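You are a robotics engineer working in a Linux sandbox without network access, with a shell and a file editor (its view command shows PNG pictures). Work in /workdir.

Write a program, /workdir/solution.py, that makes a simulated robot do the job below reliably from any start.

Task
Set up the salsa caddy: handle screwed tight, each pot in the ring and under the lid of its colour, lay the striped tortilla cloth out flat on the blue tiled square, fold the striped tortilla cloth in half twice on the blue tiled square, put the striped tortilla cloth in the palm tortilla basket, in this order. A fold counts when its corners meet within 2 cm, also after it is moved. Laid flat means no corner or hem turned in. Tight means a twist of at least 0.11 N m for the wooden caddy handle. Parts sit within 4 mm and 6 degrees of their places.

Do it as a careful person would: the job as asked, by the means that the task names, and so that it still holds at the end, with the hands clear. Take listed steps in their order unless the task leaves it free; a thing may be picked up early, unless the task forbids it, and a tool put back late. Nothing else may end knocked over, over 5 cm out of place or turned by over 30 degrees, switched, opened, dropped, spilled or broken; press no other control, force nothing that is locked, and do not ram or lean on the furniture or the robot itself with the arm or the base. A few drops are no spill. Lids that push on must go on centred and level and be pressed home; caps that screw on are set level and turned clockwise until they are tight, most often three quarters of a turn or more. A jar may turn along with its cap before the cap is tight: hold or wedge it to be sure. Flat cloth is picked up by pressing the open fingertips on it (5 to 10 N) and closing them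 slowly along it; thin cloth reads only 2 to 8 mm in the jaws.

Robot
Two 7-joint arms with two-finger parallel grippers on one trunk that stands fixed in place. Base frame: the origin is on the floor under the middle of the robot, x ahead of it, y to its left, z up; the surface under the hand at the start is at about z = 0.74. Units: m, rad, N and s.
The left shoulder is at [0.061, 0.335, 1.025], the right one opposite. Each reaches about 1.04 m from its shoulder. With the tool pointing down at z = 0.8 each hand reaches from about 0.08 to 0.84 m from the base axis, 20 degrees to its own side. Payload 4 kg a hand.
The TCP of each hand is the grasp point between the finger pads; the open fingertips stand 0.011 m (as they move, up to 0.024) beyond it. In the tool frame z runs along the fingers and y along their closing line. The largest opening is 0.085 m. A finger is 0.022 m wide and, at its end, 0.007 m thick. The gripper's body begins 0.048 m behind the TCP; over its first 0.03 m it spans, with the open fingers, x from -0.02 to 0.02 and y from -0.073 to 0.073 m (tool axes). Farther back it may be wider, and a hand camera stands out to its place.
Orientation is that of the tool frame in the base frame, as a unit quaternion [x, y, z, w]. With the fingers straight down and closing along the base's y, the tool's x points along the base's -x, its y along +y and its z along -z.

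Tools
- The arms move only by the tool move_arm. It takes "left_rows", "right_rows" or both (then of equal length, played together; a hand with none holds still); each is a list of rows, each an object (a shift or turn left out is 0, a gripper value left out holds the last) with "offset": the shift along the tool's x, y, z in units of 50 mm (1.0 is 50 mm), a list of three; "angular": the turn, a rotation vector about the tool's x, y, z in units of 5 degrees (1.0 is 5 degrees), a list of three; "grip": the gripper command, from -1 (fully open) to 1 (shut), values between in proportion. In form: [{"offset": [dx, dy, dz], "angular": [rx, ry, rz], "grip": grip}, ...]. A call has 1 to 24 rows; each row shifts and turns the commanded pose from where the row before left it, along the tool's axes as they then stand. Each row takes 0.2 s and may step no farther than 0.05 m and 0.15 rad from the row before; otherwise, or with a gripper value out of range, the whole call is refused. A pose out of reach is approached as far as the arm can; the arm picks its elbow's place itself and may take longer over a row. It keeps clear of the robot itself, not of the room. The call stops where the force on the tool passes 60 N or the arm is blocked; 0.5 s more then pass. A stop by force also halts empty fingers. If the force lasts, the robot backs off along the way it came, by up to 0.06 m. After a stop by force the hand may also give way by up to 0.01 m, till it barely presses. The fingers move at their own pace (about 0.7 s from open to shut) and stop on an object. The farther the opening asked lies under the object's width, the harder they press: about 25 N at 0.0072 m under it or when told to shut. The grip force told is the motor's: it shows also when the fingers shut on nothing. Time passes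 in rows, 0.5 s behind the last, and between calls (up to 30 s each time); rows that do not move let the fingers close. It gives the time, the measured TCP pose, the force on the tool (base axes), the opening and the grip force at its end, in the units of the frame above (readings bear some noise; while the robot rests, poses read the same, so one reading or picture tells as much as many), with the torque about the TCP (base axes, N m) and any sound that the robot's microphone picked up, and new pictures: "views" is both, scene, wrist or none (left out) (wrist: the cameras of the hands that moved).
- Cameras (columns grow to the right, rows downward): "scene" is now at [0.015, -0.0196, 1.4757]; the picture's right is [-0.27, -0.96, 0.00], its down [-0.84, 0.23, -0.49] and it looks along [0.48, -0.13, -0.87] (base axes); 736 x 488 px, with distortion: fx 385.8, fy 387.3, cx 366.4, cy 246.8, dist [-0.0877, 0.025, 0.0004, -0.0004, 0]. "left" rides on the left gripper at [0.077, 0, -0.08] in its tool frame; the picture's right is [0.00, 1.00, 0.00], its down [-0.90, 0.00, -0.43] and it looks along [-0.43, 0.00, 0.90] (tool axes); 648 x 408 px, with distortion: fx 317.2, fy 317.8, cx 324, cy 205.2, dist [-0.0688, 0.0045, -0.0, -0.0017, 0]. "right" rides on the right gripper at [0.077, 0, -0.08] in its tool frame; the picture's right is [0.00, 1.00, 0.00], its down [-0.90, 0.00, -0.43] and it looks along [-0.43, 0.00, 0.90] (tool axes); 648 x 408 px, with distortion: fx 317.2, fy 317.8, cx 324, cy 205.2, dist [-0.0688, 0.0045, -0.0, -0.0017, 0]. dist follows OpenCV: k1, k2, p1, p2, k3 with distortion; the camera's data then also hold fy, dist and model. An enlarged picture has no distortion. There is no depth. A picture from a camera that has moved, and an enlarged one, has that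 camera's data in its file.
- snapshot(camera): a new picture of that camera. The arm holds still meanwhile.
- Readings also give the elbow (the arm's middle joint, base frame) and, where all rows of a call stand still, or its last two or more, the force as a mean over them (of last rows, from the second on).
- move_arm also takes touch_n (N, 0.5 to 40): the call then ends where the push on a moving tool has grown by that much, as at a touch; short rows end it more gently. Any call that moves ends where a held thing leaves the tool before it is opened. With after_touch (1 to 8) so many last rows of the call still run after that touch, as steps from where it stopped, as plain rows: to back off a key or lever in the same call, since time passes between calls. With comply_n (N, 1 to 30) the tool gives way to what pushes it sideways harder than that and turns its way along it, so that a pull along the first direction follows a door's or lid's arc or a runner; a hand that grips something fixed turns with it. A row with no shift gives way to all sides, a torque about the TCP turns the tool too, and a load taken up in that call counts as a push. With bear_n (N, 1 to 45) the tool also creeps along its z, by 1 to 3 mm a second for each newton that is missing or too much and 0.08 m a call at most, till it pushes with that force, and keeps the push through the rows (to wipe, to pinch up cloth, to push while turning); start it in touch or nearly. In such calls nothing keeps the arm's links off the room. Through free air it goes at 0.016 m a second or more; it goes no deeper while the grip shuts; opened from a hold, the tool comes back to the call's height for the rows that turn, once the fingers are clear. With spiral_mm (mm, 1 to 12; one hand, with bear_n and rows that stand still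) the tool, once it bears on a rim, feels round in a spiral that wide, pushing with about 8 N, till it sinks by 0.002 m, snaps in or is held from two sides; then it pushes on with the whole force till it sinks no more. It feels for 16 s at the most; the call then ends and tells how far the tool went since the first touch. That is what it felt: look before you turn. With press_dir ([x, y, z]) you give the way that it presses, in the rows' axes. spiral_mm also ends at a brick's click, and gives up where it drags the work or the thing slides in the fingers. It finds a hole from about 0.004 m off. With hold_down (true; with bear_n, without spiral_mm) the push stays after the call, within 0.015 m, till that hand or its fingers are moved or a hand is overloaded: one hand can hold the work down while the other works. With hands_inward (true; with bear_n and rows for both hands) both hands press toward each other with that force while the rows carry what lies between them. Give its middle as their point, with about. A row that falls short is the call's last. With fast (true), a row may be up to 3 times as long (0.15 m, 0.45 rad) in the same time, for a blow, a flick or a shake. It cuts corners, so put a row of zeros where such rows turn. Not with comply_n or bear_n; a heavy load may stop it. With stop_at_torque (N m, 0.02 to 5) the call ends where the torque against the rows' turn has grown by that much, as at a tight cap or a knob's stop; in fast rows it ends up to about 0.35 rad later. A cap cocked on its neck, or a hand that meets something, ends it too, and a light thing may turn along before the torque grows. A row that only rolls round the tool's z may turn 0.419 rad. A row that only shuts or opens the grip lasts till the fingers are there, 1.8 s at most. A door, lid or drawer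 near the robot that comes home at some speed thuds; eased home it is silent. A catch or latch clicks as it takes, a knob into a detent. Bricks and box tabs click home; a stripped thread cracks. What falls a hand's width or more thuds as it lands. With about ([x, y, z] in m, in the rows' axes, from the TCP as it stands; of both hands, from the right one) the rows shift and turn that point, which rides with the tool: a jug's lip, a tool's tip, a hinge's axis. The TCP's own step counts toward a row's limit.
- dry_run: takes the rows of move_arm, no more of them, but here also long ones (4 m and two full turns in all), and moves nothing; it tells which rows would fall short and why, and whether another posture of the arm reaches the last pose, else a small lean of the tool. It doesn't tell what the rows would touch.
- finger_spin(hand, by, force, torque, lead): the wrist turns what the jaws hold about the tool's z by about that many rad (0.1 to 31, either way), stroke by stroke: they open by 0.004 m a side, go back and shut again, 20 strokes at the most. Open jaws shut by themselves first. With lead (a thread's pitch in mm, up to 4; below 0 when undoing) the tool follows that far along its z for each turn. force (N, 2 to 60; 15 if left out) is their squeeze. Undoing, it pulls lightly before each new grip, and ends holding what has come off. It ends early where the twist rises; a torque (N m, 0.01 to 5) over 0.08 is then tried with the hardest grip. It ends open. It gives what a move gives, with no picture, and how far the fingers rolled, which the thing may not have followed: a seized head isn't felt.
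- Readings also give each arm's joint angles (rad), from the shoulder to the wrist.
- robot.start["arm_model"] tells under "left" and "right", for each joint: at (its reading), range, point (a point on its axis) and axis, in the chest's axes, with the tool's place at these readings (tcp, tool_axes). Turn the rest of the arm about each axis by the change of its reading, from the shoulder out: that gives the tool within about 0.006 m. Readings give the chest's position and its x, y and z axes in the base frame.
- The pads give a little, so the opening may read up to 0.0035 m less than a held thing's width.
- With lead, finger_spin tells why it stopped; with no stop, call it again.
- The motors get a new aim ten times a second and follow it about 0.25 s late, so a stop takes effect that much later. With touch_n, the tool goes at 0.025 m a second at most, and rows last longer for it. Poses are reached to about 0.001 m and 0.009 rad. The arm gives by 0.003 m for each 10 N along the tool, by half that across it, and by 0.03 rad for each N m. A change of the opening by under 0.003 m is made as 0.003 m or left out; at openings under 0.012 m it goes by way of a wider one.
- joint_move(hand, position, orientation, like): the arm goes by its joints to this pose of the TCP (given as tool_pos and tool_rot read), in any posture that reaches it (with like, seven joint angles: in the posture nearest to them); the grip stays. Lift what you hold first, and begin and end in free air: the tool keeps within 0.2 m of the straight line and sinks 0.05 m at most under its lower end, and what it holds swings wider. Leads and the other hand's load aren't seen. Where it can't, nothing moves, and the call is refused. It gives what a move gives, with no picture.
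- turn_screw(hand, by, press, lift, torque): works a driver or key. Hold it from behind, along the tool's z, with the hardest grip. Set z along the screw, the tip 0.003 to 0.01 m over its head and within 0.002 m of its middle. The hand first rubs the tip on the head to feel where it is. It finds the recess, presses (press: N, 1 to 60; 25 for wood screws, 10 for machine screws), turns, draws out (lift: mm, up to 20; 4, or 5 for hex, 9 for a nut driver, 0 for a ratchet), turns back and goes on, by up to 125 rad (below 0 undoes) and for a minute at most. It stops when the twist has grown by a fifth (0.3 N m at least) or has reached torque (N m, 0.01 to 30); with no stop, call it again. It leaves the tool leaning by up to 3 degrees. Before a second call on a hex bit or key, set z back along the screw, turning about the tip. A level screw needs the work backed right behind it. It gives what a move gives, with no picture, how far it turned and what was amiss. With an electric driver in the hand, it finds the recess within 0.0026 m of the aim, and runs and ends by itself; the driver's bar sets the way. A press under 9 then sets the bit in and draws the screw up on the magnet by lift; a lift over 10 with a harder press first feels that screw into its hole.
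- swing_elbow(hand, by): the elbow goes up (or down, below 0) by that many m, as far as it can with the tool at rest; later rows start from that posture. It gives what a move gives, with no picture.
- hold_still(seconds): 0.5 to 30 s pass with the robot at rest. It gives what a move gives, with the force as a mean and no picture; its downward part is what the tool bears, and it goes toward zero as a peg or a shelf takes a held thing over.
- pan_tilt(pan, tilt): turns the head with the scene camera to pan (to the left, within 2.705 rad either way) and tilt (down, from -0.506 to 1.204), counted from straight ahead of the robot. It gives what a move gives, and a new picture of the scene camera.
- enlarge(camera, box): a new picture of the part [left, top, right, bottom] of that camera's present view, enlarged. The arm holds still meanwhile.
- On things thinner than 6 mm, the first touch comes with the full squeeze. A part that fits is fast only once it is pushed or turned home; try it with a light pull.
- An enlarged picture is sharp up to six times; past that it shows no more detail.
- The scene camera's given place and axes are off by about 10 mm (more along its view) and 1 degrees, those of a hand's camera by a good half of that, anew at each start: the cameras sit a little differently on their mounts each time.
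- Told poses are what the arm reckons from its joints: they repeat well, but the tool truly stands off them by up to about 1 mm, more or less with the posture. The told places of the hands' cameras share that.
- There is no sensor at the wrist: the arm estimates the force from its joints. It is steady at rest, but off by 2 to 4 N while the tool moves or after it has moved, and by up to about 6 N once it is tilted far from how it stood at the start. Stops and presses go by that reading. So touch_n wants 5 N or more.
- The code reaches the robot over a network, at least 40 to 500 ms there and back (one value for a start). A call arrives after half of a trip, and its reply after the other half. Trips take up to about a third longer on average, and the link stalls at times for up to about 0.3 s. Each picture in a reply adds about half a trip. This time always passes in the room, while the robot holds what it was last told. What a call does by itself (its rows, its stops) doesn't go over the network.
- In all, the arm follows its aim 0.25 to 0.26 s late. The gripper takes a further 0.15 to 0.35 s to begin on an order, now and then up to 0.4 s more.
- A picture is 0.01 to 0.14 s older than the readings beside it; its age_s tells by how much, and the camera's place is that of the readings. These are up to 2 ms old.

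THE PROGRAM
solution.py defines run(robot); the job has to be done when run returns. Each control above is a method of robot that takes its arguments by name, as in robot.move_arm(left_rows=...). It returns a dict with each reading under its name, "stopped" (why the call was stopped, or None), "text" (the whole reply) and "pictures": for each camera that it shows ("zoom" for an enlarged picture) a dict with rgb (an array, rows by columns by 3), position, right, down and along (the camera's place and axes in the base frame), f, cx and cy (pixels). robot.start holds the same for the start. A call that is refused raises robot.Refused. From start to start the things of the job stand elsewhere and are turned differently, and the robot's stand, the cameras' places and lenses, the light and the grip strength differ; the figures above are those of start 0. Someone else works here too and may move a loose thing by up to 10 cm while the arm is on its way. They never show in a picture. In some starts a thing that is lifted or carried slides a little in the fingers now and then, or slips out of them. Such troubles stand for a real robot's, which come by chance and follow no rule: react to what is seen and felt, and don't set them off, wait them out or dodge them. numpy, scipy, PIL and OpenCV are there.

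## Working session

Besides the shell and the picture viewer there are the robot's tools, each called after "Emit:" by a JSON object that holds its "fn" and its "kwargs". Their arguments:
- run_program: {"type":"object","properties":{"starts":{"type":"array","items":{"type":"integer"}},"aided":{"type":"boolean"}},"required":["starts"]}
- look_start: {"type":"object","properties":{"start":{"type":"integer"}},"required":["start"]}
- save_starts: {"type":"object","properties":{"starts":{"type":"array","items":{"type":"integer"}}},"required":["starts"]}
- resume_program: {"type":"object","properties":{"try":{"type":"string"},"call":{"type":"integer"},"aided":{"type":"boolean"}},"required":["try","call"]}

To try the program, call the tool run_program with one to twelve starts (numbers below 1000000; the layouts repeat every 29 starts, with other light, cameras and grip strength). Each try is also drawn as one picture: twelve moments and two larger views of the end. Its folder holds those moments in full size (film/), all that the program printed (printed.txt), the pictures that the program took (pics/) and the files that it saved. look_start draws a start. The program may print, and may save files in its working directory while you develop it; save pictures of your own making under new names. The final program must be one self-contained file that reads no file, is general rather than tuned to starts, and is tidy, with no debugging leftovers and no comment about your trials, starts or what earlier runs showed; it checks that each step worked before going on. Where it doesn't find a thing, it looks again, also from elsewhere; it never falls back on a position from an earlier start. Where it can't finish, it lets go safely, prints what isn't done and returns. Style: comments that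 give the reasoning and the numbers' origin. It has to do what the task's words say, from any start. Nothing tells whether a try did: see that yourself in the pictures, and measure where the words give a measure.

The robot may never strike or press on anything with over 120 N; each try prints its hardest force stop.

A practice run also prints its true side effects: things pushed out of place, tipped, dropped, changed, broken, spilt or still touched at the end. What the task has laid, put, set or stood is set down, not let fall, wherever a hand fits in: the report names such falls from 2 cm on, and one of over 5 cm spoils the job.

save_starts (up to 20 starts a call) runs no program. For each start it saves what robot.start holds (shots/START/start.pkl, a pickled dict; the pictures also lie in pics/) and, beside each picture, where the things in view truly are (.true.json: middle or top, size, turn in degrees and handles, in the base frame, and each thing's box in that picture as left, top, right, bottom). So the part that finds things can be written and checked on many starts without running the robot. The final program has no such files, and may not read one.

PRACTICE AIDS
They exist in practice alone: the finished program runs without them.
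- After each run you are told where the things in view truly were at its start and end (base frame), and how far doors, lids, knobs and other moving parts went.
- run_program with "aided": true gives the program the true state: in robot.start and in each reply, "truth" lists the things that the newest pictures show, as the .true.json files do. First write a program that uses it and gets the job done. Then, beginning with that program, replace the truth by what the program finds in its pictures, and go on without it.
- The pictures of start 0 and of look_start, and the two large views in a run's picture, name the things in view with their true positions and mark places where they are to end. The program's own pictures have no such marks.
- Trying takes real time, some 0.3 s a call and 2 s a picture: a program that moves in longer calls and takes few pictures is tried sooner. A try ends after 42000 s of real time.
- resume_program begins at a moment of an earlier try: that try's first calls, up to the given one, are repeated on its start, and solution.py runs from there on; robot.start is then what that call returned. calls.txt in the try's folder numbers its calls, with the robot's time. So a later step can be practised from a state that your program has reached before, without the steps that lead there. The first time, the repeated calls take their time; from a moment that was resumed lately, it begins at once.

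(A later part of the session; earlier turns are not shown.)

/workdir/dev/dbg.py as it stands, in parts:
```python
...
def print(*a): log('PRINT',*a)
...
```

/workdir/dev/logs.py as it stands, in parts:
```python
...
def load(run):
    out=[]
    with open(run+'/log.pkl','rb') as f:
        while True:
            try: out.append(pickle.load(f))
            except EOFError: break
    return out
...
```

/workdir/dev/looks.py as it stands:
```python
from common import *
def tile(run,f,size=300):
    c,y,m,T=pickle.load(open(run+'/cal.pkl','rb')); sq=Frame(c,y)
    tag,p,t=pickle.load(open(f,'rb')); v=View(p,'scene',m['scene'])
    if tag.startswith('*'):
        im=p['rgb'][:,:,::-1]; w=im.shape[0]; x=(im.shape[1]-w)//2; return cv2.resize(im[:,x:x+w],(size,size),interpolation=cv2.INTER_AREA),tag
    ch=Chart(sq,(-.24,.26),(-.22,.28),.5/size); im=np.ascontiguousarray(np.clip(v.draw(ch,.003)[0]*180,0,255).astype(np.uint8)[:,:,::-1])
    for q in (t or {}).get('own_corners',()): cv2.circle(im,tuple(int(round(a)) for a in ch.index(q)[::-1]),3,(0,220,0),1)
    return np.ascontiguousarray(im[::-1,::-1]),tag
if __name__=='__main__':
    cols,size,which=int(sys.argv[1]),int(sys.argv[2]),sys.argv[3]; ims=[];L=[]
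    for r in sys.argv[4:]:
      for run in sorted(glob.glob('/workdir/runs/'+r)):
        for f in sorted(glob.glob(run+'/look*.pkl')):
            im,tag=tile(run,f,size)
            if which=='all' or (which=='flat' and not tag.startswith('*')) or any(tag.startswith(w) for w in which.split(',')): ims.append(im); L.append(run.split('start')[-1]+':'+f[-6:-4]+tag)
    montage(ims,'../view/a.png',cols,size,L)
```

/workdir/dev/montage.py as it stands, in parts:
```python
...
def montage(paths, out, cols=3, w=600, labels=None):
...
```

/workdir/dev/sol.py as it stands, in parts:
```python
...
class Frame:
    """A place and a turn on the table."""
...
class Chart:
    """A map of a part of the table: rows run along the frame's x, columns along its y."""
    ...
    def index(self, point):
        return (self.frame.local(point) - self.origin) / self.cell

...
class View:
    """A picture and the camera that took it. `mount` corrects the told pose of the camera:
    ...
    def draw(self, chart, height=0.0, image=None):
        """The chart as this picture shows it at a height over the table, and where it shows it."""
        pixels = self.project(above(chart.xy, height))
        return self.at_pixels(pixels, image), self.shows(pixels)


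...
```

Emit:
{"fn": "run_program", "kwargs": {"starts": [8,14,16,17,18,24,37,43,45,46,47,53], "aided": true}}

```text
start 8: the program ran to its end; ended at 694 s after 240 calls; force stops 0; side effects: none; picture: runs/019_start8/film.png
truly, at the start (base frame, m): stone caddy base middle [0.637, -0.368, 0.756], turned -7.0 degrees; red salsa pot middle [0.423, -0.16, 0.766], turned 4.0 degrees; red pot lid middle [0.299, -0.345, 0.763], turned 1.0 degrees; green salsa pot middle [0.415, -0.289, 0.769], turned -90.0 degrees; green pot lid middle [0.327, -0.442, 0.763], turned 97.0 degrees; white cream pot middle [0.415, -0.367, 0.769], turned -90.0 degrees; white pot lid middle [0.335, -0.166, 0.761], turned -10.0 degrees; wooden caddy handle middle [0.405, -0.445, 0.81], turned -90.0 degrees; striped tortilla cloth middle [0.662, 0.36, 0.757], its own corners [[0.783, 0.338, 0.747], [0.729, 0.413, 0.741], [0.598, 0.288, 0.741], [0.707, 0.346, 0.761]], 24% lying open; blue tiled square top [0.465, 0.03, 0.74], turned 90.0 degrees; tortilla basket top [0.375, 0.336, 0.745], turned -92.0 degrees; purple prep board middle [0.375, -0.325, 0.744], turned -90.0 degrees; palm tortilla basket middle [0.375, 0.336, 0.76], turned -92.0 degrees; caddy leaflet middle [0.851, 0.068, 0.873], turned -84.0 degrees
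truly, at the end (base frame, m): stone caddy base middle [0.637, -0.368, 0.756], turned -7.0 degrees; red salsa pot middle [0.423, -0.16, 0.766], turned 4.0 degrees; red pot lid middle [0.299, -0.345, 0.763], turned 1.0 degrees; green salsa pot middle [0.415, -0.289, 0.769], turned -90.0 degrees; green pot lid middle [0.327, -0.442, 0.763], turned 97.0 degrees; white cream pot middle [0.415, -0.367, 0.769], turned -90.0 degrees; white pot lid middle [0.335, -0.166, 0.761], turned -10.0 degrees; wooden caddy handle middle [0.405, -0.445, 0.81], turned -90.0 degrees; striped tortilla cloth middle [0.477, 0.036, 0.744], its own corners [[0.599, 0.174, 0.744], [0.373, 0.169, 0.76], [0.319, -0.094, 0.741], [0.6, -0.11, 0.741]], 87% lying open; blue tiled square top [0.465, 0.03, 0.74], turned 90.0 degrees; tortilla basket top [0.375, 0.336, 0.745], turned -92.0 degrees; palm tortilla basket middle [0.375, 0.336, 0.76], turned -92.0 degrees; purple prep board middle [0.375, -0.325, 0.744], turned -90.0 degrees

start 14: the program ran to its end; ended at 655 s after 242 calls; force stops 0; side effects: none; picture: runs/019_start14/film.png
truly, at the start (base frame, m): stone caddy base middle [0.559, -0.22, 0.756], turned -84.0 degrees; red salsa pot middle [0.363, -0.186, 0.769], turned 141.0 degrees; red pot lid middle [0.283, -0.288, 0.763], turned -88.0 degrees; green salsa pot middle [0.275, -0.47, 0.769], turned 65.0 degrees; green pot lid middle [0.285, -0.366, 0.763], turned -88.0 degrees; white cream pot middle [0.365, -0.363, 0.769], turned -88.0 degrees; white pot lid middle [0.28, -0.21, 0.763], turned -88.0 degrees; wooden caddy handle middle [0.357, -0.442, 0.81], turned -88.0 degrees; striped tortilla cloth middle [0.605, 0.383, 0.756], its own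 corners [[0.729, 0.35, 0.766], [0.675, 0.429, 0.743], [0.564, 0.349, 0.747], [0.629, 0.351, 0.747]], 24% lying open; blue tiled square top [0.415, 0.03, 0.74], turned 90.0 degrees; tortilla basket top [0.34, 0.361, 0.745], turned -88.0 degrees; purple prep board middle [0.324, -0.322, 0.744], turned -88.0 degrees; caddy leaflet middle [0.821, -0.075, 0.873], turned -90.0 degrees; palm tortilla basket middle [0.34, 0.361, 0.76], turned -88.0 degrees
truly, at the end (base frame, m): stone caddy base middle [0.559, -0.22, 0.756], turned -84.0 degrees; red salsa pot middle [0.363, -0.186, 0.769], turned 141.0 degrees; red pot lid middle [0.283, -0.288, 0.763], turned -88.0 degrees; green salsa pot middle [0.275, -0.47, 0.769], turned 65.0 degrees; green pot lid middle [0.285, -0.366, 0.763], turned -88.0 degrees; white cream pot middle [0.365, -0.363, 0.769], turned -88.0 degrees; white pot lid middle [0.28, -0.21, 0.763], turned -88.0 degrees; wooden caddy handle middle [0.357, -0.442, 0.81], turned -88.0 degrees; striped tortilla cloth middle [0.369, 0.05, 0.744], its own corners [[0.497, -0.086, 0.741], [0.254, -0.073, 0.742], [0.294, 0.182, 0.742], [0.456, 0.165, 0.748]], 77% lying open; blue tiled square top [0.415, 0.03, 0.74], turned 90.0 degrees; tortilla basket top [0.34, 0.361, 0.745], turned -88.0 degrees; palm tortilla basket middle [0.34, 0.361, 0.76], turned -88.0 degrees; purple prep board middle [0.324, -0.322, 0.744], turned -88.0 degrees

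start 16: the program ran to its end; ended at 633 s after 241 calls; force stops 0; side effects: none; picture: runs/019_start16/film.png
truly, at the start (base frame, m): stone caddy base middle [0.585, -0.22, 0.756], turned -90.0 degrees; red salsa pot middle [0.423, -0.136, 0.769], turned -94.0 degrees; red pot lid middle [0.322, -0.246, 0.763], turned -91.0 degrees; green salsa pot middle [0.402, -0.247, 0.769], turned -91.0 degrees; green pot lid middle [0.276, -0.32, 0.762], turned -172.0 degrees; white cream pot middle [0.401, -0.325, 0.769], turned -91.0 degrees; white pot lid middle [0.323, -0.168, 0.763], turned -91.0 degrees; wooden caddy handle middle [0.39, -0.403, 0.81], turned -91.0 degrees; striped tortilla cloth middle [0.668, 0.474, 0.757], its own corners [[0.78, 0.442, 0.75], [0.714, 0.498, 0.742], [0.664, 0.479, 0.771], [0.723, 0.442, 0.779]], 20% lying open; blue tiled square top [0.465, 0.08, 0.74], turned 90.0 degrees; tortilla basket top [0.393, 0.397, 0.745], turned -87.0 degrees; palm tortilla basket middle [0.393, 0.397, 0.76], turned -87.0 degrees; purple prep board middle [0.362, -0.283, 0.744], turned -91.0 degrees
truly, at the end (base frame, m): stone caddy base middle [0.585, -0.22, 0.756], turned -90.0 degrees; red salsa pot middle [0.423, -0.136, 0.769], turned -94.0 degrees; red pot lid middle [0.322, -0.246, 0.763], turned -91.0 degrees; green salsa pot middle [0.402, -0.247, 0.769], turned -91.0 degrees; green pot lid middle [0.276, -0.32, 0.762], turned -172.0 degrees; white cream pot middle [0.401, -0.325, 0.769], turned -91.0 degrees; white pot lid middle [0.323, -0.168, 0.763], turned -91.0 degrees; wooden caddy handle middle [0.39, -0.403, 0.81], turned -91.0 degrees; striped tortilla cloth middle [0.495, 0.083, 0.744],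 its own corners [[0.605, -0.065, 0.745], [0.39, -0.038, 0.741], [0.409, 0.225, 0.741], [0.587, 0.224, 0.741]], 79% lying open; blue tiled square top [0.465, 0.08, 0.74], turned 90.0 degrees; tortilla basket top [0.393, 0.397, 0.745], turned -87.0 degrees; palm tortilla basket middle [0.393, 0.397, 0.76], turned -87.0 degrees; purple prep board middle [0.362, -0.283, 0.744], turned -91.0 degrees

start 17: the program ran to its end; ended at 401 s after 162 calls; force stops 0; side effects: none; picture: runs/019_start17/film.png
truly, at the start (base frame, m): stone caddy base middle [0.546, -0.374, 0.756], turned 176.0 degrees; red salsa pot middle [0.387, -0.33, 0.769], turned 163.0 degrees; red pot lid middle [0.286, -0.434, 0.763], turned -91.0 degrees; green salsa pot middle [0.366, -0.435, 0.769], turned -91.0 degrees; white cream pot middle [0.365, -0.513, 0.769], turned -91.0 degrees; white pot lid middle [0.283, -0.349, 0.763], turned -58.0 degrees; wooden caddy handle middle [0.355, -0.591, 0.81], turned -91.0 degrees; striped tortilla cloth middle [0.617, 0.272, 0.758], its own corners [[0.746, 0.277, 0.743], [0.654, 0.31, 0.741], [0.538, 0.228, 0.741], [0.678, 0.244, 0.774]], 20% lying open; blue tiled square top [0.415, -0.12, 0.74], turned 90.0 degrees; tortilla basket top [0.332, 0.186, 0.745], turned -96.0 degrees; palm tortilla basket middle [0.332, 0.186, 0.76], turned -96.0 degrees; purple prep board middle [0.326, -0.471, 0.744], turned -91.0 degrees; caddy leaflet middle [0.814, -0.194, 0.873], turned -81.0 degrees
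truly, at the end (base frame, m): stone caddy base middle [0.546, -0.374, 0.756], turned 176.0 degrees; red salsa pot middle [0.387, -0.33, 0.769], turned 163.0 degrees; red pot lid middle [0.286, -0.434, 0.763], turned -91.0 degrees; green salsa pot middle [0.366, -0.435, 0.769], turned -91.0 degrees; green pot lid middle [0.279, -0.573, 0.763], turned -56.0 degrees; white cream pot middle [0.365, -0.513, 0.769], turned -91.0 degrees; white pot lid middle [0.283, -0.349, 0.763], turned -58.0 degrees; wooden caddy handle middle [0.355, -0.591, 0.81], turned -91.0 degrees; striped tortilla cloth middle [0.338, 0.191, 0.748], its own corners [[0.275, 0.269, 0.746], [0.275, 0.268, 0.751], [0.274, 0.268, 0.753], [0.289, 0.246, 0.746]], 26% lying open; blue tiled square top [0.415, -0.12, 0.74], turned 90.0 degrees; tortilla basket top [0.332, 0.187, 0.745], turned -96.0 degrees; purple prep board middle [0.326, -0.471, 0.744], turned -91.0 degrees; palm tortilla basket middle [0.332, 0.187, 0.76], turned -96.0 degrees

start 18: the program ran to its end; ended at 275 s after 108 calls; force stops 0; side effects: none; picture: runs/019_start18/film.png
truly, at the start (base frame, m): stone caddy base middle [0.658, -0.358, 0.756], turned 92.0 degrees; red salsa pot middle [0.455, -0.256, 0.765], turned -4.0 degrees; red pot lid middle [0.373, -0.584, 0.761], turned -153.0 degrees; green salsa pot middle [0.499, -0.383, 0.769], turned 38.0 degrees; green pot lid middle [0.346, -0.379, 0.763], turned 87.0 degrees; white cream pot middle [0.395, -0.47, 0.769], turned -126.0 degrees; white pot lid middle [0.37, -0.291, 0.763], turned 167.0 degrees; wooden caddy handle middle [0.455, -0.545, 0.81], turned -90.0 degrees; striped tortilla cloth middle [0.707, 0.329, 0.756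], its own corners [[0.773, 0.249, 0.741], [0.765, 0.332, 0.744], [0.699, 0.348, 0.766], [0.747, 0.293, 0.77]], 21% lying open; blue tiled square top [0.515, -0.07, 0.74], turned 90.0 degrees; tortilla basket top [0.446, 0.239, 0.745], turned -95.0 degrees; purple prep board middle [0.425, -0.425, 0.744], turned -90.0 degrees; palm tortilla basket middle [0.446, 0.239, 0.76], turned -95.0 degrees; caddy leaflet middle [0.897, -0.24, 0.873], turned -91.0 degrees
truly, at the end (base frame, m): stone caddy base middle [0.658, -0.358, 0.756], turned 92.0 degrees; red salsa pot middle [0.455, -0.256, 0.765], turned -4.0 degrees; red pot lid middle [0.373, -0.584, 0.761], turned -153.0 degrees; green salsa pot middle [0.499, -0.383, 0.769], turned 38.0 degrees; green pot lid middle [0.346, -0.379, 0.763], turned 87.0 degrees; white cream pot middle [0.395, -0.47, 0.769], turned -126.0 degrees; white pot lid middle [0.37, -0.291, 0.763], turned 167.0 degrees; wooden caddy handle middle [0.455, -0.545, 0.81], turned -90.0 degrees; striped tortilla cloth middle [0.526, -0.062, 0.745], its own corners [[0.443, 0.01, 0.746], [0.455, 0.01, 0.743], [0.484, 0.014, 0.741], [0.466, -0.004, 0.741]], 27% lying open; blue tiled square top [0.515, -0.07, 0.74], turned 90.0 degrees; tortilla basket top [0.446, 0.239, 0.745], turned -95.0 degrees; purple prep board middle [0.425, -0.425, 0.744], turned -90.0 degrees; palm tortilla basket middle [0.446, 0.239, 0.76], turned -95.0 degrees

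start 24: the program ran to its end; ended at 589 s after 220 calls; force stops 0; side effects: none; picture: runs/019_start24/film.png
truly, at the start (base frame, m): stone caddy base middle [0.603, -0.378, 0.756], turned -107.0 degrees; red salsa pot middle [0.461, -0.173, 0.765], turned 123.0 degrees; red pot lid middle [0.323, -0.286, 0.763], turned -90.0 degrees; green salsa pot middle [0.274, -0.446, 0.767], turned -102.0 degrees; green pot lid middle [0.322, -0.364, 0.763], turned -90.0 degrees; white cream pot middle [0.402, -0.365, 0.769], turned -90.0 degrees; white pot lid middle [0.323, -0.208, 0.763], turned -90.0 degrees; wooden caddy handle middle [0.392, -0.443, 0.81], turned -90.0 degrees; striped tortilla cloth middle [0.652, 0.429, 0.758], its own corners [[0.774, 0.419, 0.741], [0.714, 0.461, 0.747], [0.612, 0.415, 0.741], [0.701, 0.394, 0.767]], 20% lying open; blue tiled square top [0.465, 0.03, 0.74], turned 90.0 degrees; tortilla basket top [0.385, 0.345, 0.745], turned -89.0 degrees; palm tortilla basket middle [0.385, 0.345, 0.76], turned -89.0 degrees; purple prep board middle [0.362, -0.322, 0.744], turned -90.0 degrees; caddy leaflet middle [0.848, 0.004, 0.873], turned -97.0 degrees
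truly, at the end (base frame, m): stone caddy base middle [0.603, -0.378, 0.756], turned -107.0 degrees; red salsa pot middle [0.461, -0.173, 0.765], turned 123.0 degrees; red pot lid middle [0.323, -0.286, 0.763], turned -90.0 degrees; green salsa pot middle [0.274, -0.446, 0.767], turned -102.0 degrees; green pot lid middle [0.322, -0.364, 0.763], turned -90.0 degrees; white cream pot middle [0.402, -0.365, 0.769], turned -90.0 degrees; white pot lid middle [0.323, -0.208, 0.763], turned -90.0 degrees; wooden caddy handle middle [0.392, -0.443, 0.81], turned -90.0 degrees; striped tortilla cloth middle [0.458, 0.022, 0.746], its own corners [[0.392, 0.103, 0.746], [0.359, 0.038, 0.753], [0.364, 0.039, 0.742], [0.403, 0.1, 0.743]], 29% lying open; blue tiled square top [0.465, 0.03, 0.74], turned 90.0 degrees; tortilla basket top [0.385, 0.345, 0.745], turned -89.0 degrees; palm tortilla basket middle [0.385, 0.345, 0.76], turned -89.0 degrees; purple prep board middle [0.362, -0.322, 0.744], turned -90.0 degrees

start 37: the program ran to its end; ended at 512 s after 195 calls; force stops 0; side effects: none; picture: runs/019_start37/film.png
truly, at the start (base frame, m): stone caddy base middle [0.637, -0.367, 0.756], turned -7.0 degrees; red salsa pot middle [0.423, -0.16, 0.766], turned 4.0 degrees; red pot lid middle [0.299, -0.345, 0.763], turned 1.0 degrees; green salsa pot middle [0.415, -0.289, 0.769], turned -90.0 degrees; green pot lid middle [0.327, -0.442, 0.763], turned 98.0 degrees; white cream pot middle [0.415, -0.367, 0.769], turned -90.0 degrees; white pot lid middle [0.335, -0.166, 0.761], turned -10.0 degrees; wooden caddy handle middle [0.405, -0.445, 0.81], turned -90.0 degrees; striped tortilla cloth middle [0.662, 0.361, 0.757],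 its own corners [[0.783, 0.338, 0.747], [0.729, 0.413, 0.741], [0.598, 0.288, 0.741], [0.707, 0.346, 0.761]], 24% lying open; blue tiled square top [0.465, 0.03, 0.74], turned 90.0 degrees; tortilla basket top [0.374, 0.336, 0.745], turned -92.0 degrees; palm tortilla basket middle [0.374, 0.336, 0.76], turned -92.0 degrees; purple prep board middle [0.375, -0.325, 0.744], turned -90.0 degrees
truly, at the end (base frame, m): stone caddy base middle [0.637, -0.367, 0.756], turned -7.0 degrees; red salsa pot middle [0.423, -0.16, 0.766], turned 4.0 degrees; red pot lid middle [0.299, -0.345, 0.763], turned 1.0 degrees; green salsa pot middle [0.415, -0.289, 0.769], turned -90.0 degrees; green pot lid middle [0.327, -0.442, 0.763], turned 98.0 degrees; white cream pot middle [0.415, -0.367, 0.769], turned -90.0 degrees; white pot lid middle [0.335, -0.166, 0.761], turned -10.0 degrees; wooden caddy handle middle [0.405, -0.445, 0.81], turned -90.0 degrees; striped tortilla cloth middle [0.374, 0.33, 0.748], its own corners [[0.293, 0.389, 0.746], [0.293, 0.384, 0.753], [0.31, 0.406, 0.754], [0.307, 0.4, 0.747]], 28% lying open; blue tiled square top [0.465, 0.03, 0.74], turned 90.0 degrees; tortilla basket top [0.374, 0.336, 0.745], turned -92.0 degrees; palm tortilla basket middle [0.374, 0.336, 0.76], turned -92.0 degrees; purple prep board middle [0.375, -0.325, 0.744], turned -90.0 degrees

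start 43: the program ran to its end; ended at 426 s after 168 calls; force stops 0; side effects: none; picture: runs/019_start43/film.png
truly, at the start (base frame, m): stone caddy base middle [0.559, -0.22, 0.756], turned -84.0 degrees; red salsa pot middle [0.363, -0.186, 0.769], turned 141.0 degrees; red pot lid middle [0.282, -0.288, 0.763], turned -88.0 degrees; green salsa pot middle [0.275, -0.47, 0.769], turned 65.0 degrees; green pot lid middle [0.285, -0.366, 0.763], turned -88.0 degrees; white cream pot middle [0.365, -0.363, 0.769], turned -88.0 degrees; white pot lid middle [0.28, -0.21, 0.763], turned -88.0 degrees; wooden caddy handle middle [0.357, -0.442, 0.81], turned -88.0 degrees; striped tortilla cloth middle [0.605, 0.383, 0.756], its own corners [[0.729, 0.349, 0.766], [0.675, 0.429, 0.743], [0.564, 0.348, 0.747], [0.629, 0.351, 0.747]], 24% lying open; blue tiled square top [0.415, 0.03, 0.74], turned 90.0 degrees; tortilla basket top [0.34, 0.361, 0.745], turned -88.0 degrees; palm tortilla basket middle [0.34, 0.361, 0.76], turned -88.0 degrees; purple prep board middle [0.323, -0.323, 0.744], turned -88.0 degrees
truly, at the end (base frame, m): stone caddy base middle [0.559, -0.22, 0.756], turned -84.0 degrees; red salsa pot middle [0.363, -0.186, 0.769], turned 141.0 degrees; red pot lid middle [0.282, -0.288, 0.763], turned -88.0 degrees; green salsa pot middle [0.275, -0.47, 0.769], turned 65.0 degrees; green pot lid middle [0.285, -0.366, 0.763], turned -88.0 degrees; white cream pot middle [0.365, -0.363, 0.769], turned -88.0 degrees; white pot lid middle [0.28, -0.21, 0.763], turned -88.0 degrees; wooden caddy handle middle [0.357, -0.442, 0.81], turned -88.0 degrees; striped tortilla cloth middle [0.342, 0.368, 0.748], its own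 corners [[0.269, 0.435, 0.746], [0.269, 0.434, 0.747], [0.269, 0.435, 0.756], [0.276, 0.432, 0.758]], 26% lying open; blue tiled square top [0.415, 0.03, 0.74], turned 90.0 degrees; tortilla basket top [0.34, 0.361, 0.745], turned -88.0 degrees; palm tortilla basket middle [0.34, 0.361, 0.76], turned -88.0 degrees; purple prep board middle [0.323, -0.323, 0.744], turned -88.0 degrees

start 45: the program ran to its end; ended at 359 s after 137 calls; force stops 0; side effects: none; picture: runs/019_start45/film.png
truly, at the start (base frame, m): stone caddy base middle [0.585, -0.22, 0.756], turned -90.0 degrees; red salsa pot middle [0.423, -0.136, 0.769], turned -94.0 degrees; red pot lid middle [0.322, -0.246, 0.763], turned -91.0 degrees; green salsa pot middle [0.402, -0.247, 0.769], turned -91.0 degrees; green pot lid middle [0.276, -0.321, 0.762], turned -172.0 degrees; white cream pot middle [0.401, -0.325, 0.769], turned -91.0 degrees; white pot lid middle [0.323, -0.168, 0.763], turned -91.0 degrees; wooden caddy handle middle [0.39, -0.403, 0.81], turned -91.0 degrees; striped tortilla cloth middle [0.668, 0.474, 0.757], its own corners [[0.78, 0.442, 0.75], [0.714, 0.498, 0.742], [0.665, 0.478, 0.771], [0.723, 0.442, 0.779]], 20% lying open; blue tiled square top [0.465, 0.08, 0.74], turned 90.0 degrees; tortilla basket top [0.393, 0.397, 0.745], turned -87.0 degrees; palm tortilla basket middle [0.393, 0.397, 0.76], turned -87.0 degrees; purple prep board middle [0.362, -0.283, 0.744], turned -91.0 degrees; caddy leaflet middle [0.835, 0.104, 0.873], turned -86.0 degrees
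truly, at the end (base frame, m): stone caddy base middle [0.585, -0.22, 0.756], turned -90.0 degrees; red salsa pot middle [0.423, -0.136, 0.769], turned -94.0 degrees; red pot lid middle [0.322, -0.246, 0.763], turned -91.0 degrees; green salsa pot middle [0.402, -0.247, 0.769], turned -91.0 degrees; green pot lid middle [0.276, -0.321, 0.762], turned -172.0 degrees; white cream pot middle [0.401, -0.325, 0.769], turned -91.0 degrees; white pot lid middle [0.323, -0.168, 0.763], turned -91.0 degrees; wooden caddy handle middle [0.39, -0.403, 0.81], turned -91.0 degrees; striped tortilla cloth middle [0.397, 0.399, 0.748], its own corners [[0.322, 0.468, 0.749], [0.323, 0.462, 0.756], [0.323, 0.464, 0.757], [0.323, 0.462, 0.747]], 26% lying open; blue tiled square top [0.465, 0.08, 0.74], turned 90.0 degrees; tortilla basket top [0.393, 0.397, 0.745], turned -87.0 degrees; palm tortilla basket middle [0.393, 0.397, 0.76], turned -87.0 degrees; purple prep board middle [0.362, -0.283, 0.744], turned -91.0 degrees

start 46: the program ran to its end; ended at 377 s after 151 calls; force stops 0; side effects: none; picture: runs/019_start46/film.png
truly, at the start (base frame, m): stone caddy base middle [0.546, -0.375, 0.756], turned 176.0 degrees; red salsa pot middle [0.387, -0.33, 0.769], turned 163.0 degrees; red pot lid middle [0.286, -0.434, 0.763], turned -91.0 degrees; green salsa pot middle [0.366, -0.435, 0.769], turned -91.0 degrees; green pot lid middle [0.279, -0.573, 0.763], turned -56.0 degrees; white cream pot middle [0.365, -0.513, 0.769], turned -91.0 degrees; white pot lid middle [0.283, -0.349, 0.763], turned -58.0 degrees; wooden caddy handle middle [0.354, -0.591, 0.81], turned -91.0 degrees; striped tortilla cloth middle [0.617, 0.272, 0.758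], its own corners [[0.746, 0.277, 0.743], [0.655, 0.309, 0.741], [0.538, 0.227, 0.741], [0.678, 0.244, 0.774]], 20% lying open; blue tiled square top [0.415, -0.12, 0.74], turned 90.0 degrees; tortilla basket top [0.332, 0.186, 0.745], turned -96.0 degrees; palm tortilla basket middle [0.332, 0.186, 0.76], turned -96.0 degrees; purple prep board middle [0.326, -0.471, 0.744], turned -91.0 degrees; caddy leaflet middle [0.813, -0.195, 0.873], turned -81.0 degrees
truly, at the end (base frame, m): stone caddy base middle [0.546, -0.375, 0.756], turned 176.0 degrees; red salsa pot middle [0.387, -0.33, 0.769], turned 163.0 degrees; red pot lid middle [0.286, -0.434, 0.763], turned -91.0 degrees; green salsa pot middle [0.366, -0.435, 0.769], turned -91.0 degrees; green pot lid middle [0.279, -0.573, 0.763], turned -56.0 degrees; white cream pot middle [0.365, -0.513, 0.769], turned -91.0 degrees; white pot lid middle [0.283, -0.349, 0.763], turned -58.0 degrees; wooden caddy handle middle [0.354, -0.591, 0.81], turned -91.0 degrees; striped tortilla cloth middle [0.337, 0.191, 0.748], its own corners [[0.275, 0.264, 0.748], [0.275, 0.258, 0.747], [0.273, 0.267, 0.746], [0.273, 0.263, 0.747]], 26% lying open; blue tiled square top [0.415, -0.12, 0.74], turned 90.0 degrees; tortilla basket top [0.332, 0.186, 0.745], turned -96.0 degrees; purple prep board middle [0.326, -0.471, 0.744], turned -91.0 degrees; palm tortilla basket middle [0.332, 0.186, 0.76], turned -96.0 degrees

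start 47: the program ran to its end; ended at 664 s after 251 calls; force stops 0; side effects: none; picture: runs/019_start47/film.png
truly, at the start (base frame, m): stone caddy base middle [0.658, -0.358, 0.756], turned 92.0 degrees; red salsa pot middle [0.455, -0.256, 0.765], turned -4.0 degrees; red pot lid middle [0.373, -0.584, 0.761], turned -153.0 degrees; green salsa pot middle [0.499, -0.383, 0.769], turned 38.0 degrees; green pot lid middle [0.346, -0.379, 0.763], turned 87.0 degrees; white cream pot middle [0.395, -0.47, 0.769], turned -126.0 degrees; white pot lid middle [0.37, -0.291, 0.763], turned 167.0 degrees; wooden caddy handle middle [0.455, -0.545, 0.81], turned -90.0 degrees; striped tortilla cloth middle [0.707, 0.329, 0.756], its own corners [[0.773, 0.249, 0.741], [0.765, 0.332, 0.744], [0.699, 0.348, 0.766], [0.747, 0.293, 0.77]], 21% lying open; blue tiled square top [0.515, -0.07, 0.74], turned 90.0 degrees; tortilla basket top [0.446, 0.239, 0.745], turned -95.0 degrees; palm tortilla basket middle [0.446, 0.239, 0.76], turned -95.0 degrees; purple prep board middle [0.425, -0.425, 0.744], turned -90.0 degrees
truly, at the end (base frame, m): stone caddy base middle [0.658, -0.358, 0.756], turned 92.0 degrees; red salsa pot middle [0.455, -0.256, 0.765], turned -4.0 degrees; red pot lid middle [0.373, -0.584, 0.761], turned -153.0 degrees; green salsa pot middle [0.499, -0.383, 0.769], turned 38.0 degrees; green pot lid middle [0.346, -0.379, 0.763], turned 87.0 degrees; white cream pot middle [0.395, -0.47, 0.769], turned -126.0 degrees; white pot lid middle [0.37, -0.291, 0.763], turned 167.0 degrees; wooden caddy handle middle [0.455, -0.545, 0.81], turned -90.0 degrees; striped tortilla cloth middle [0.526, -0.083, 0.743], its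 own corners [[0.66, 0.051, 0.741], [0.664, -0.207, 0.741], [0.386, -0.23, 0.741], [0.383, 0.02, 0.741]], 88% lying open; blue tiled square top [0.515, -0.07, 0.74], turned 90.0 degrees; tortilla basket top [0.446, 0.239, 0.745], turned -95.0 degrees; purple prep board middle [0.425, -0.425, 0.744], turned -90.0 degrees; palm tortilla basket middle [0.446, 0.239, 0.76], turned -95.0 degrees

start 53: the program ran to its end; ended at 638 s after 250 calls; force stops 0; side effects: none; picture: runs/019_start53/film.png
truly, at the start (base frame, m): stone caddy base middle [0.603, -0.377, 0.756], turned -107.0 degrees; red salsa pot middle [0.461, -0.173, 0.765], turned 123.0 degrees; red pot lid middle [0.323, -0.286, 0.763], turned -90.0 degrees; green salsa pot middle [0.274, -0.446, 0.767], turned -101.0 degrees; green pot lid middle [0.322, -0.364, 0.763], turned -90.0 degrees; white cream pot middle [0.402, -0.364, 0.769], turned -90.0 degrees; white pot lid middle [0.323, -0.208, 0.763], turned -90.0 degrees; wooden caddy handle middle [0.392, -0.442, 0.81], turned -90.0 degrees; striped tortilla cloth middle [0.651, 0.43, 0.758], its own corners [[0.774, 0.419, 0.741], [0.714, 0.461, 0.747], [0.612, 0.415, 0.741], [0.701, 0.395, 0.767]], 20% lying open; blue tiled square top [0.465, 0.03, 0.74], turned 90.0 degrees; tortilla basket top [0.385, 0.345, 0.745], turned -89.0 degrees; purple prep board middle [0.362, -0.322, 0.744], turned -90.0 degrees; palm tortilla basket middle [0.385, 0.345, 0.76], turned -89.0 degrees; caddy leaflet middle [0.848, 0.004, 0.873], turned -97.0 degrees
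truly, at the end (base frame, m): stone caddy base middle [0.603, -0.377, 0.756], turned -107.0 degrees; red salsa pot middle [0.461, -0.173, 0.765], turned 123.0 degrees; red pot lid middle [0.323, -0.286, 0.763], turned -90.0 degrees; green salsa pot middle [0.274, -0.446, 0.767], turned -101.0 degrees; green pot lid middle [0.322, -0.364, 0.763], turned -90.0 degrees; white cream pot middle [0.402, -0.364, 0.769], turned -90.0 degrees; white pot lid middle [0.323, -0.208, 0.763], turned -90.0 degrees; wooden caddy handle middle [0.392, -0.442, 0.81], turned -90.0 degrees; striped tortilla cloth middle [0.476, 0.042, 0.744], its own corners [[0.61, -0.107, 0.749], [0.35, -0.068, 0.745], [0.349, 0.192, 0.753], [0.6, 0.152, 0.741]], 86% lying open; blue tiled square top [0.465, 0.03, 0.74], turned 90.0 degrees; tortilla basket top [0.385, 0.345, 0.745], turned -89.0 degrees; palm tortilla basket middle [0.385, 0.345, 0.76], turned -89.0 degrees; purple prep board middle [0.362, -0.322, 0.744], turned -90.0 degrees
```

```bash
cd /workdir/dev && cat > seq.py <<'E'
import sys,glob,re
for r in sys.argv[1:]:
  for run in sorted(glob.glob('/workdir/runs/'+r),key=lambda p:(p.split('_start')[0],int(p.split('start')[-1]))):
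    o=[]
    for l in open(run+'/out.txt'):
        w=l.split()
        if l.startswith('NOTE look'): o.append('\n   ' [:0]+'| %s:%s'%(w[2],w[4] if w[3]=='open' else '-'))
        elif l.startswith('NOTE hold'): o.append('H%.1f%s'%(float(w[2]),'+' if float(w[-2])>0 else '-'))
        elif l.startswith('NOTE stretched'): o.append('s%s%d'%(w[2][0],float(w[3])*1e3))
        elif l.startswith('NOTE trail'): o.append('T')
        elif l.startswith('NOTE smooth'): o.append('S')
        elif l.startswith('NOTE act'): o.append(' '.join(w[2:]))
        elif l.startswith('NOTE DONE'): o.append('DONE')
        elif l.startswith('PRINT') or re.match(r'^\w*\.?\w+(Error|Trouble|Slipped)',l) or l.startswith(('Trouble','Slipped')): o.append('['+l.strip().replace('PRINT ','').replace('flatten: ','')[:60]+']')
    print(run.split('/')[-1],' '.join(o))
E
python3 seq.py '019*'; python3 looks.py 13 150 all 019_start8 019_start14 019_start16 019_start47 019_start53 019_start24
```

```text
019_start8 | 1:0.05 | 2:0.28 T | 3:0.34 H0.5- [a pinch got no cloth] | 4:0.34 T | 5:0.27 T | 6:0.30 H0.6- sF263 | 7:0.53 H1.1- sT201 | 8:0.88 H1.1+ [stopped in row 3 (right hand): the held thing left the tool;] | 9:0.34 H0.7+ sT93 | 10:0.54 H1.3+ sT196 | 11:0.91 H1.1+ sT247 | 12:0.93 H1.4+ | 13:0.91 H1.4+ sT244
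019_start14 | 1:0.02 | 2:0.32 H0.8- sT123 | 3:0.63 H1.0+ sT184 | 4:0.89 H1.1- sT238 | 5:0.87 H1.1+ H1.1+ sT183 | 6:0.77 H1.2+ [stopped in row 4 (right hand): the held thing left the tool;] | 7:0.78 H1.4- sF263 | 8:0.90 H1.7+ H1.3- sF261 | 9:0.89 H0.9- sT237 | 10:0.88 H1.2- sT229 | 11:0.84 H1.1+ | 12:0.81 H0.9- sT249 | 13:0.81 H1.4-
019_start16 | 1:- | 2:0.35 T | 3:0.37 T [the pinch got no cloth] | 4:0.35 T | 5:0.37 H1.3+ sF261 | 6:0.55 H1.2- sT213 | 7:0.86 H1.4+ sT245 | 8:0.94 H1.5+ sT247 | 9:0.86 H1.4- sF260 | 10:0.90 H1.6+ sF260 | 11:0.94 H1.3+ | 12:0.87 H1.4- sT227 | 13:0.90 H1.4+
019_start17 | 1:- | 2:0.43 H0.6+ sF261 | 3:0.85 H1.5+ H1.4- sT233 | 4:0.96 S [there is no room for the hands at the cloth] | 5:0.96 S [there is no room for the hands at the cloth] | 6:0.96 H1.5+ | 7:0.95 S | 8:0.99 | 9:0.51 | 10:0.26 | 11:0.11 | 12:0.02
019_start18 | 1:- | 2:0.37 H0.8- sT247 | 3:0.92 H1.5+ | 4:0.97 | 5:0.50 | 6:0.27
019_start24 | 1:- | 2:0.35 T | 3:0.35 H0.5- sT149 | 4:0.54 H0.7+ sT140 | 5:0.76 H1.1- sT246 | 6:0.75 H1.4+ sT239 | 7:0.88 H1.4- sF261 | 8:0.85 H1.4+ sF261 | 9:0.94 S | 10:0.92 S | 11:0.97 H1.5+ | 12:0.97 | 13:0.49 | 14:0.29
019_start37 | 1:0.05 | 2:0.33 H0.6- sF262 | 3:0.88 H1.5+ | 4:0.93 H1.4+ sT245 | 5:0.94 H1.5- sF261 | 6:0.96 S | 7:0.98 H1.5+ sT235 | 8:0.95 S | 9:0.98 | 10:0.50 | 11:0.25 | 12:0.13 | 13:0.14
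019_start43 | 1:0.02 | 2:0.30 H0.5+ sT188 | 3:0.57 H1.4+ sT236 | 4:0.89 H1.5+ sT246 | 5:0.88 H1.6+ H1.3- sF261 | 6:0.95 S | 7:0.97 | 8:0.49 | 9:0.27 | 10:- | 11:0.02
019_start45 | 1:- | 2:0.39 H0.7- sT75 | 3:0.75 H1.2+ sT250 | 4:0.95 S | 5:0.97 S | 6:0.98 | 7:0.49 | 8:0.26 | 9:0.10 | 10:0.19
019_start46 | 1:- | 2:0.41 H0.9+ sT187 | 3:0.75 H1.0- sT177 | 4:0.84 H1.4+ sT241 | 5:0.98 S | 6:0.99 | 7:0.51 | 8:0.27 | 9:0.11 | 10:0.02
019_start47 | 1:- | 2:0.37 H0.7- sT242 | 3:0.91 H1.1+ sT213 | 4:0.93 H1.4- | 5:0.94 H1.2- sT248 | 6:0.90 H1.2- sF258 | 7:0.91 H1.2- sT244 | 8:0.82 H0.9+ sT227 | 9:0.83 H1.1+ sT228 | 10:0.87 H1.0- sT237 | 11:0.84 H1.0+ | 12:0.82 H1.0- sT242 | 13:0.83 H0.9+ sT220
019_start53 | 1:- | 2:0.35 T | 3:0.31 T | 4:0.39 H0.7- sT109 | 5:0.44 H0.7+ sF262 | 6:0.50 H1.1- sT193 | 7:0.52 H1.1- sT243 | 8:0.89 H1.5+ sF261 | 9:0.93 H1.5+ | 10:0.94 H1.5+ sT240 | 11:0.90 H1.3+ sT243 | 12:0.91 H1.6+ sT241 | 13:0.89 H1.3+ sT228
```

View /workdir/view/a.png

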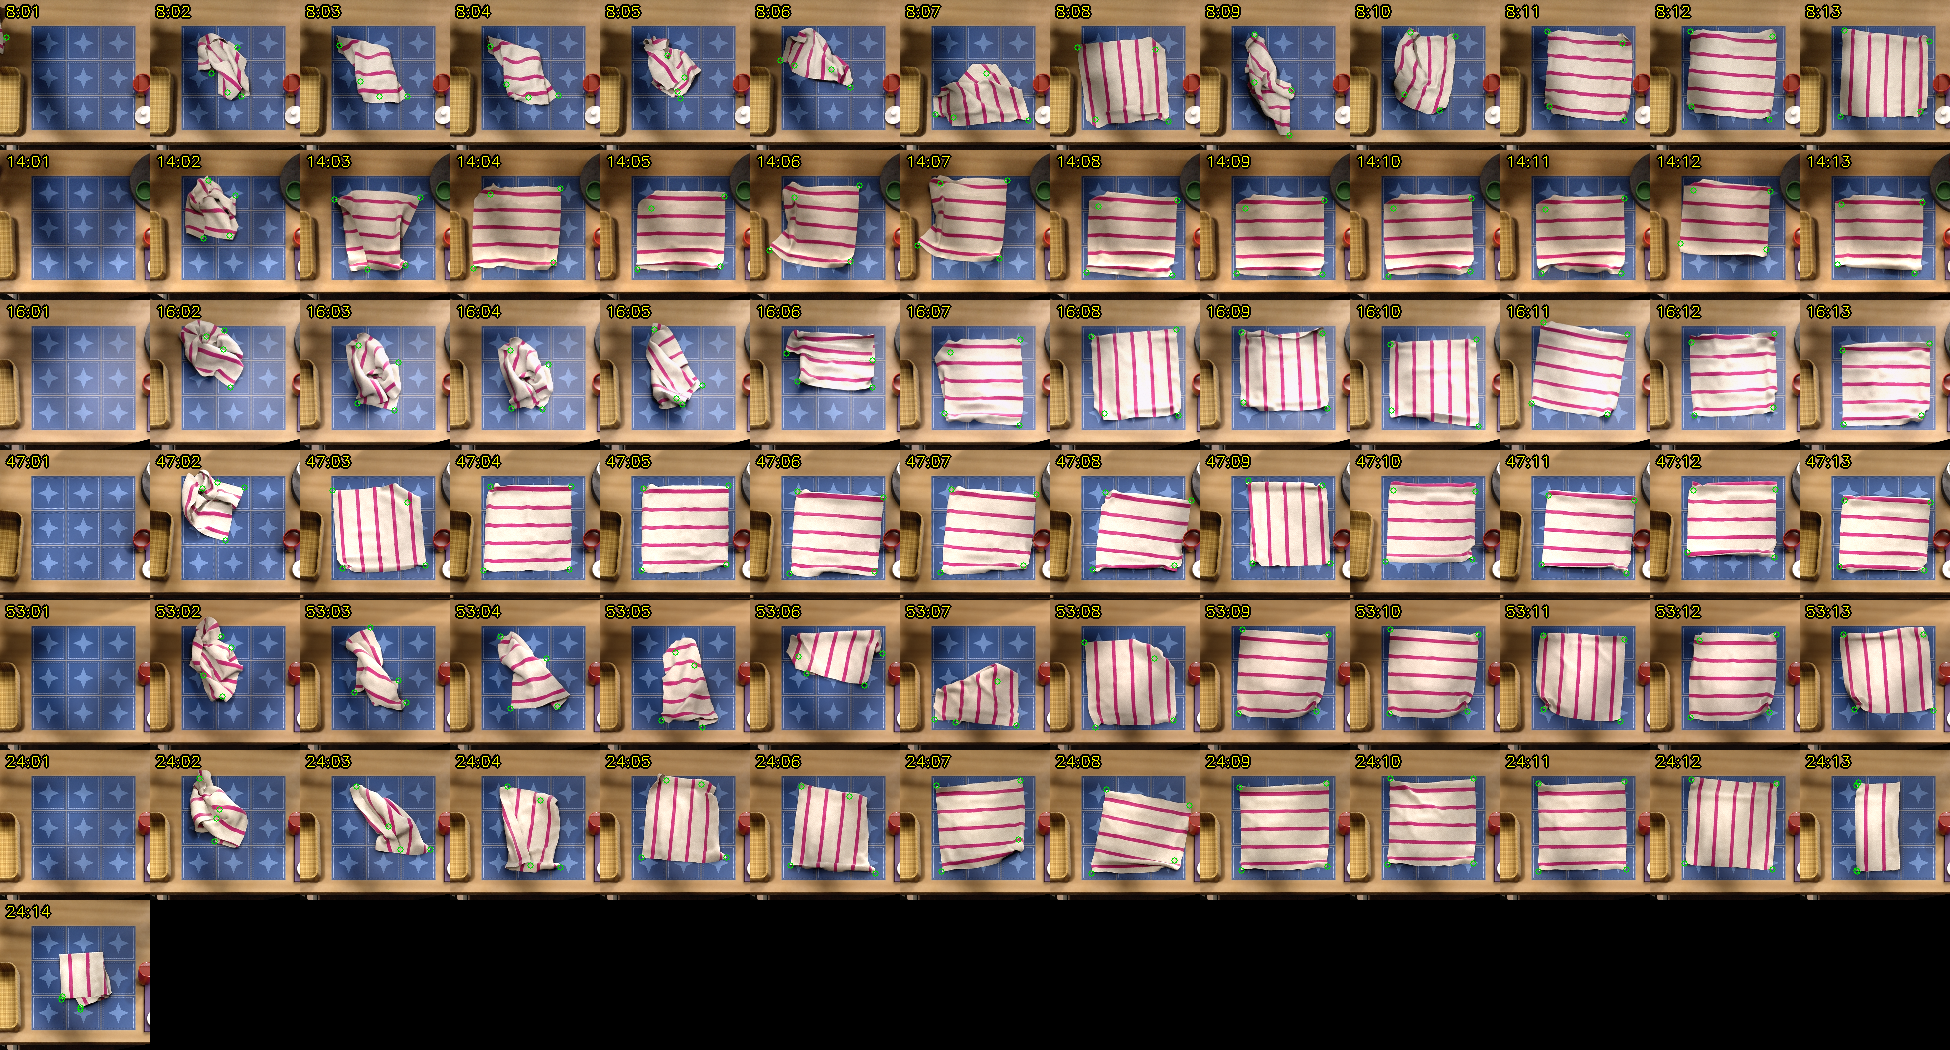

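```bash
cd /workdir/dev && sed -i 's/\\w+(Error|Trouble|Slipped)/\\w*(Error|Trouble|Slipped)/' seq.py && cat > lk.py <<'E'
"""lk.py COLS SIZE RUNPREFIX start:look,look ..."""
from looks import *
cols,size=int(sys.argv[1]),int(sys.argv[2]); ims=[];L=[]
for a in sys.argv[4:]:
    s,ks=a.split(':'); run=f'/workdir/runs/{sys.argv[3]}_start{s}'
    c,y,m,T=pickle.load(open(run+'/cal.pkl','rb')); sq=Frame(c,y)
    for k in ks.split(','):
        tag,p,t=pickle.load(open(f'{run}/look{int(k):02d}.pkl','rb'))
        if tag=='*': ims.append(tile(run,f'{run}/look{int(k):02d}.pkl',size)[0]); L.append(f'{s}:{k}'); continue
        v=View(p,'scene',m['scene']); ch=Chart(sq,(-.19,.19),(-.19,.19),.38/size)
        im=np.ascontiguousarray(np.clip(v.draw(ch,.003)[0]*170,0,255).astype(np.uint8)[:size,:size,::-1])
        for q in t['own_corners']: cv2.circle(im,tuple(int(round(a)) for a in ch.index(q)[::-1]),3,(0,200,0) if q[2]<.7425 else (255,0,0),1)
        ims.append(np.ascontiguousarray(im[::-1,::-1])); L.append(f"{s}:{k} {t['lies_open']}")
montage(ims,'../view/a.png',cols,size,L)
E
python3 lk.py 5 330 019 16:7,8,9,10,11,12,13 47:3,4,5,6,7 53:8,9,10 24:8,9,10,11,12; grep -E "NOTE (look|hold|pinch|stre|lifted)" ../runs/019_start16/out.txt | tail -32 | sed -E 's/([0-9]\.[0-9]{3})[0-9]{5,}/\1/g' | cut -c6-175
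```

```text
hold 1.4216 [[-0.137, -0.104], [0.105, -0.106]] 1.0 0.0147
pinch [0.0021, 0.0021] [44.4, 43.9]
lifted [0.0017, 0.0021]
stretched True 0.2456 [0.0017, 0.0021]
look 8 open 0.94 sides [284. 288. 286. 286.] blunt [ 4. 25. 12.  3.] 0.94 [[-126, -150, 8], [-121, 96, 1], [136, 139, 15], [161, -142, 5]]
hold 1.4514 [[0.142, -0.126], [0.123, 0.119]] 1.0 0.015
pinch [0.0023, 0.0017] [44.0, 44.2]
lifted [0.0023, 0.0017]
stretched True 0.2471 [0.0023, 0.0017]
look 9 open 0.86 sides [263. 293. 257. 284.] blunt [ 7. 18. 13.  6.] 0.86 [[-103, -145, 9], [-84, 132, 1], [150, 139, 14], [147, -130, 30]]
hold 1.4109 [[-0.077, 0.120], [-0.079, -0.128]] -1.0 0.015
pinch [0.0021, 0.0021] [43.7, 11.3]
lifted [0.0021, 0.0021]
stretched False 0.2603 [0.0021, 0.0021]
look 10 open 0.90 sides [237. 299. 296. 290.] blunt [ 7.  0. 10.  5.] 0.91 [[-162, -148, 4], [-109, 140, 2], [111, 142, 15], [126, -142, 5]]
hold 1.5652 [[-0.140, -0.130], [0.107, -0.124]] 1.0 0.0147
pinch [0.0021, 0.0021] [38.6, 44.4]
lifted [0.0021, 0.0017]
stretched False 0.2601 [0.0021, 0.0017]
look 11 open 0.94 sides [287. 286. 281. 293.] blunt [15. 11. 20.  2.] 0.94 [[142, -148, 4], [-123, -78, 1], [-88, 173, 15], [184, 133, 1]]
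hold 1.3314 [[0.125, -0.128], [0.166, 0.121]] 1.0 0.015
pinch [0.0021, 0.0021] [43.7, 43.8]
lifted [0.0021, 0.0017]
look 12 open 0.87 sides [270. 277. 267. 288.] blunt [ 3. 13.  9.  2.] 0.85 [[146, -138, 5], [-101, -134, 1], [-127, 131, 15], [116, 139, 1]]
hold 1.4277 [[-0.104, 0.115], [-0.096, -0.117]] -1.0 0.015
pinch [0.0021, 0.0036] [43.7, 43.7]
lifted [0.0021, 0.0023]
stretched True 0.2276 [0.0021, 0.0023]
look 13 open 0.90 sides [274. 286. 270. 296.] blunt [ 7.  8. 23.  7.] 0.88 [[115, -154, 2], [-125, -126, 1], [-158, 133, 7], [90, 135, 1]]
hold 1.3906 [[0.097, -0.140], [0.090, 0.119]] 1.0 0.0149
pinch [0.0021, 0.0021] [44.1, 43.3]
lifted [0.0021, 0.0021]
```

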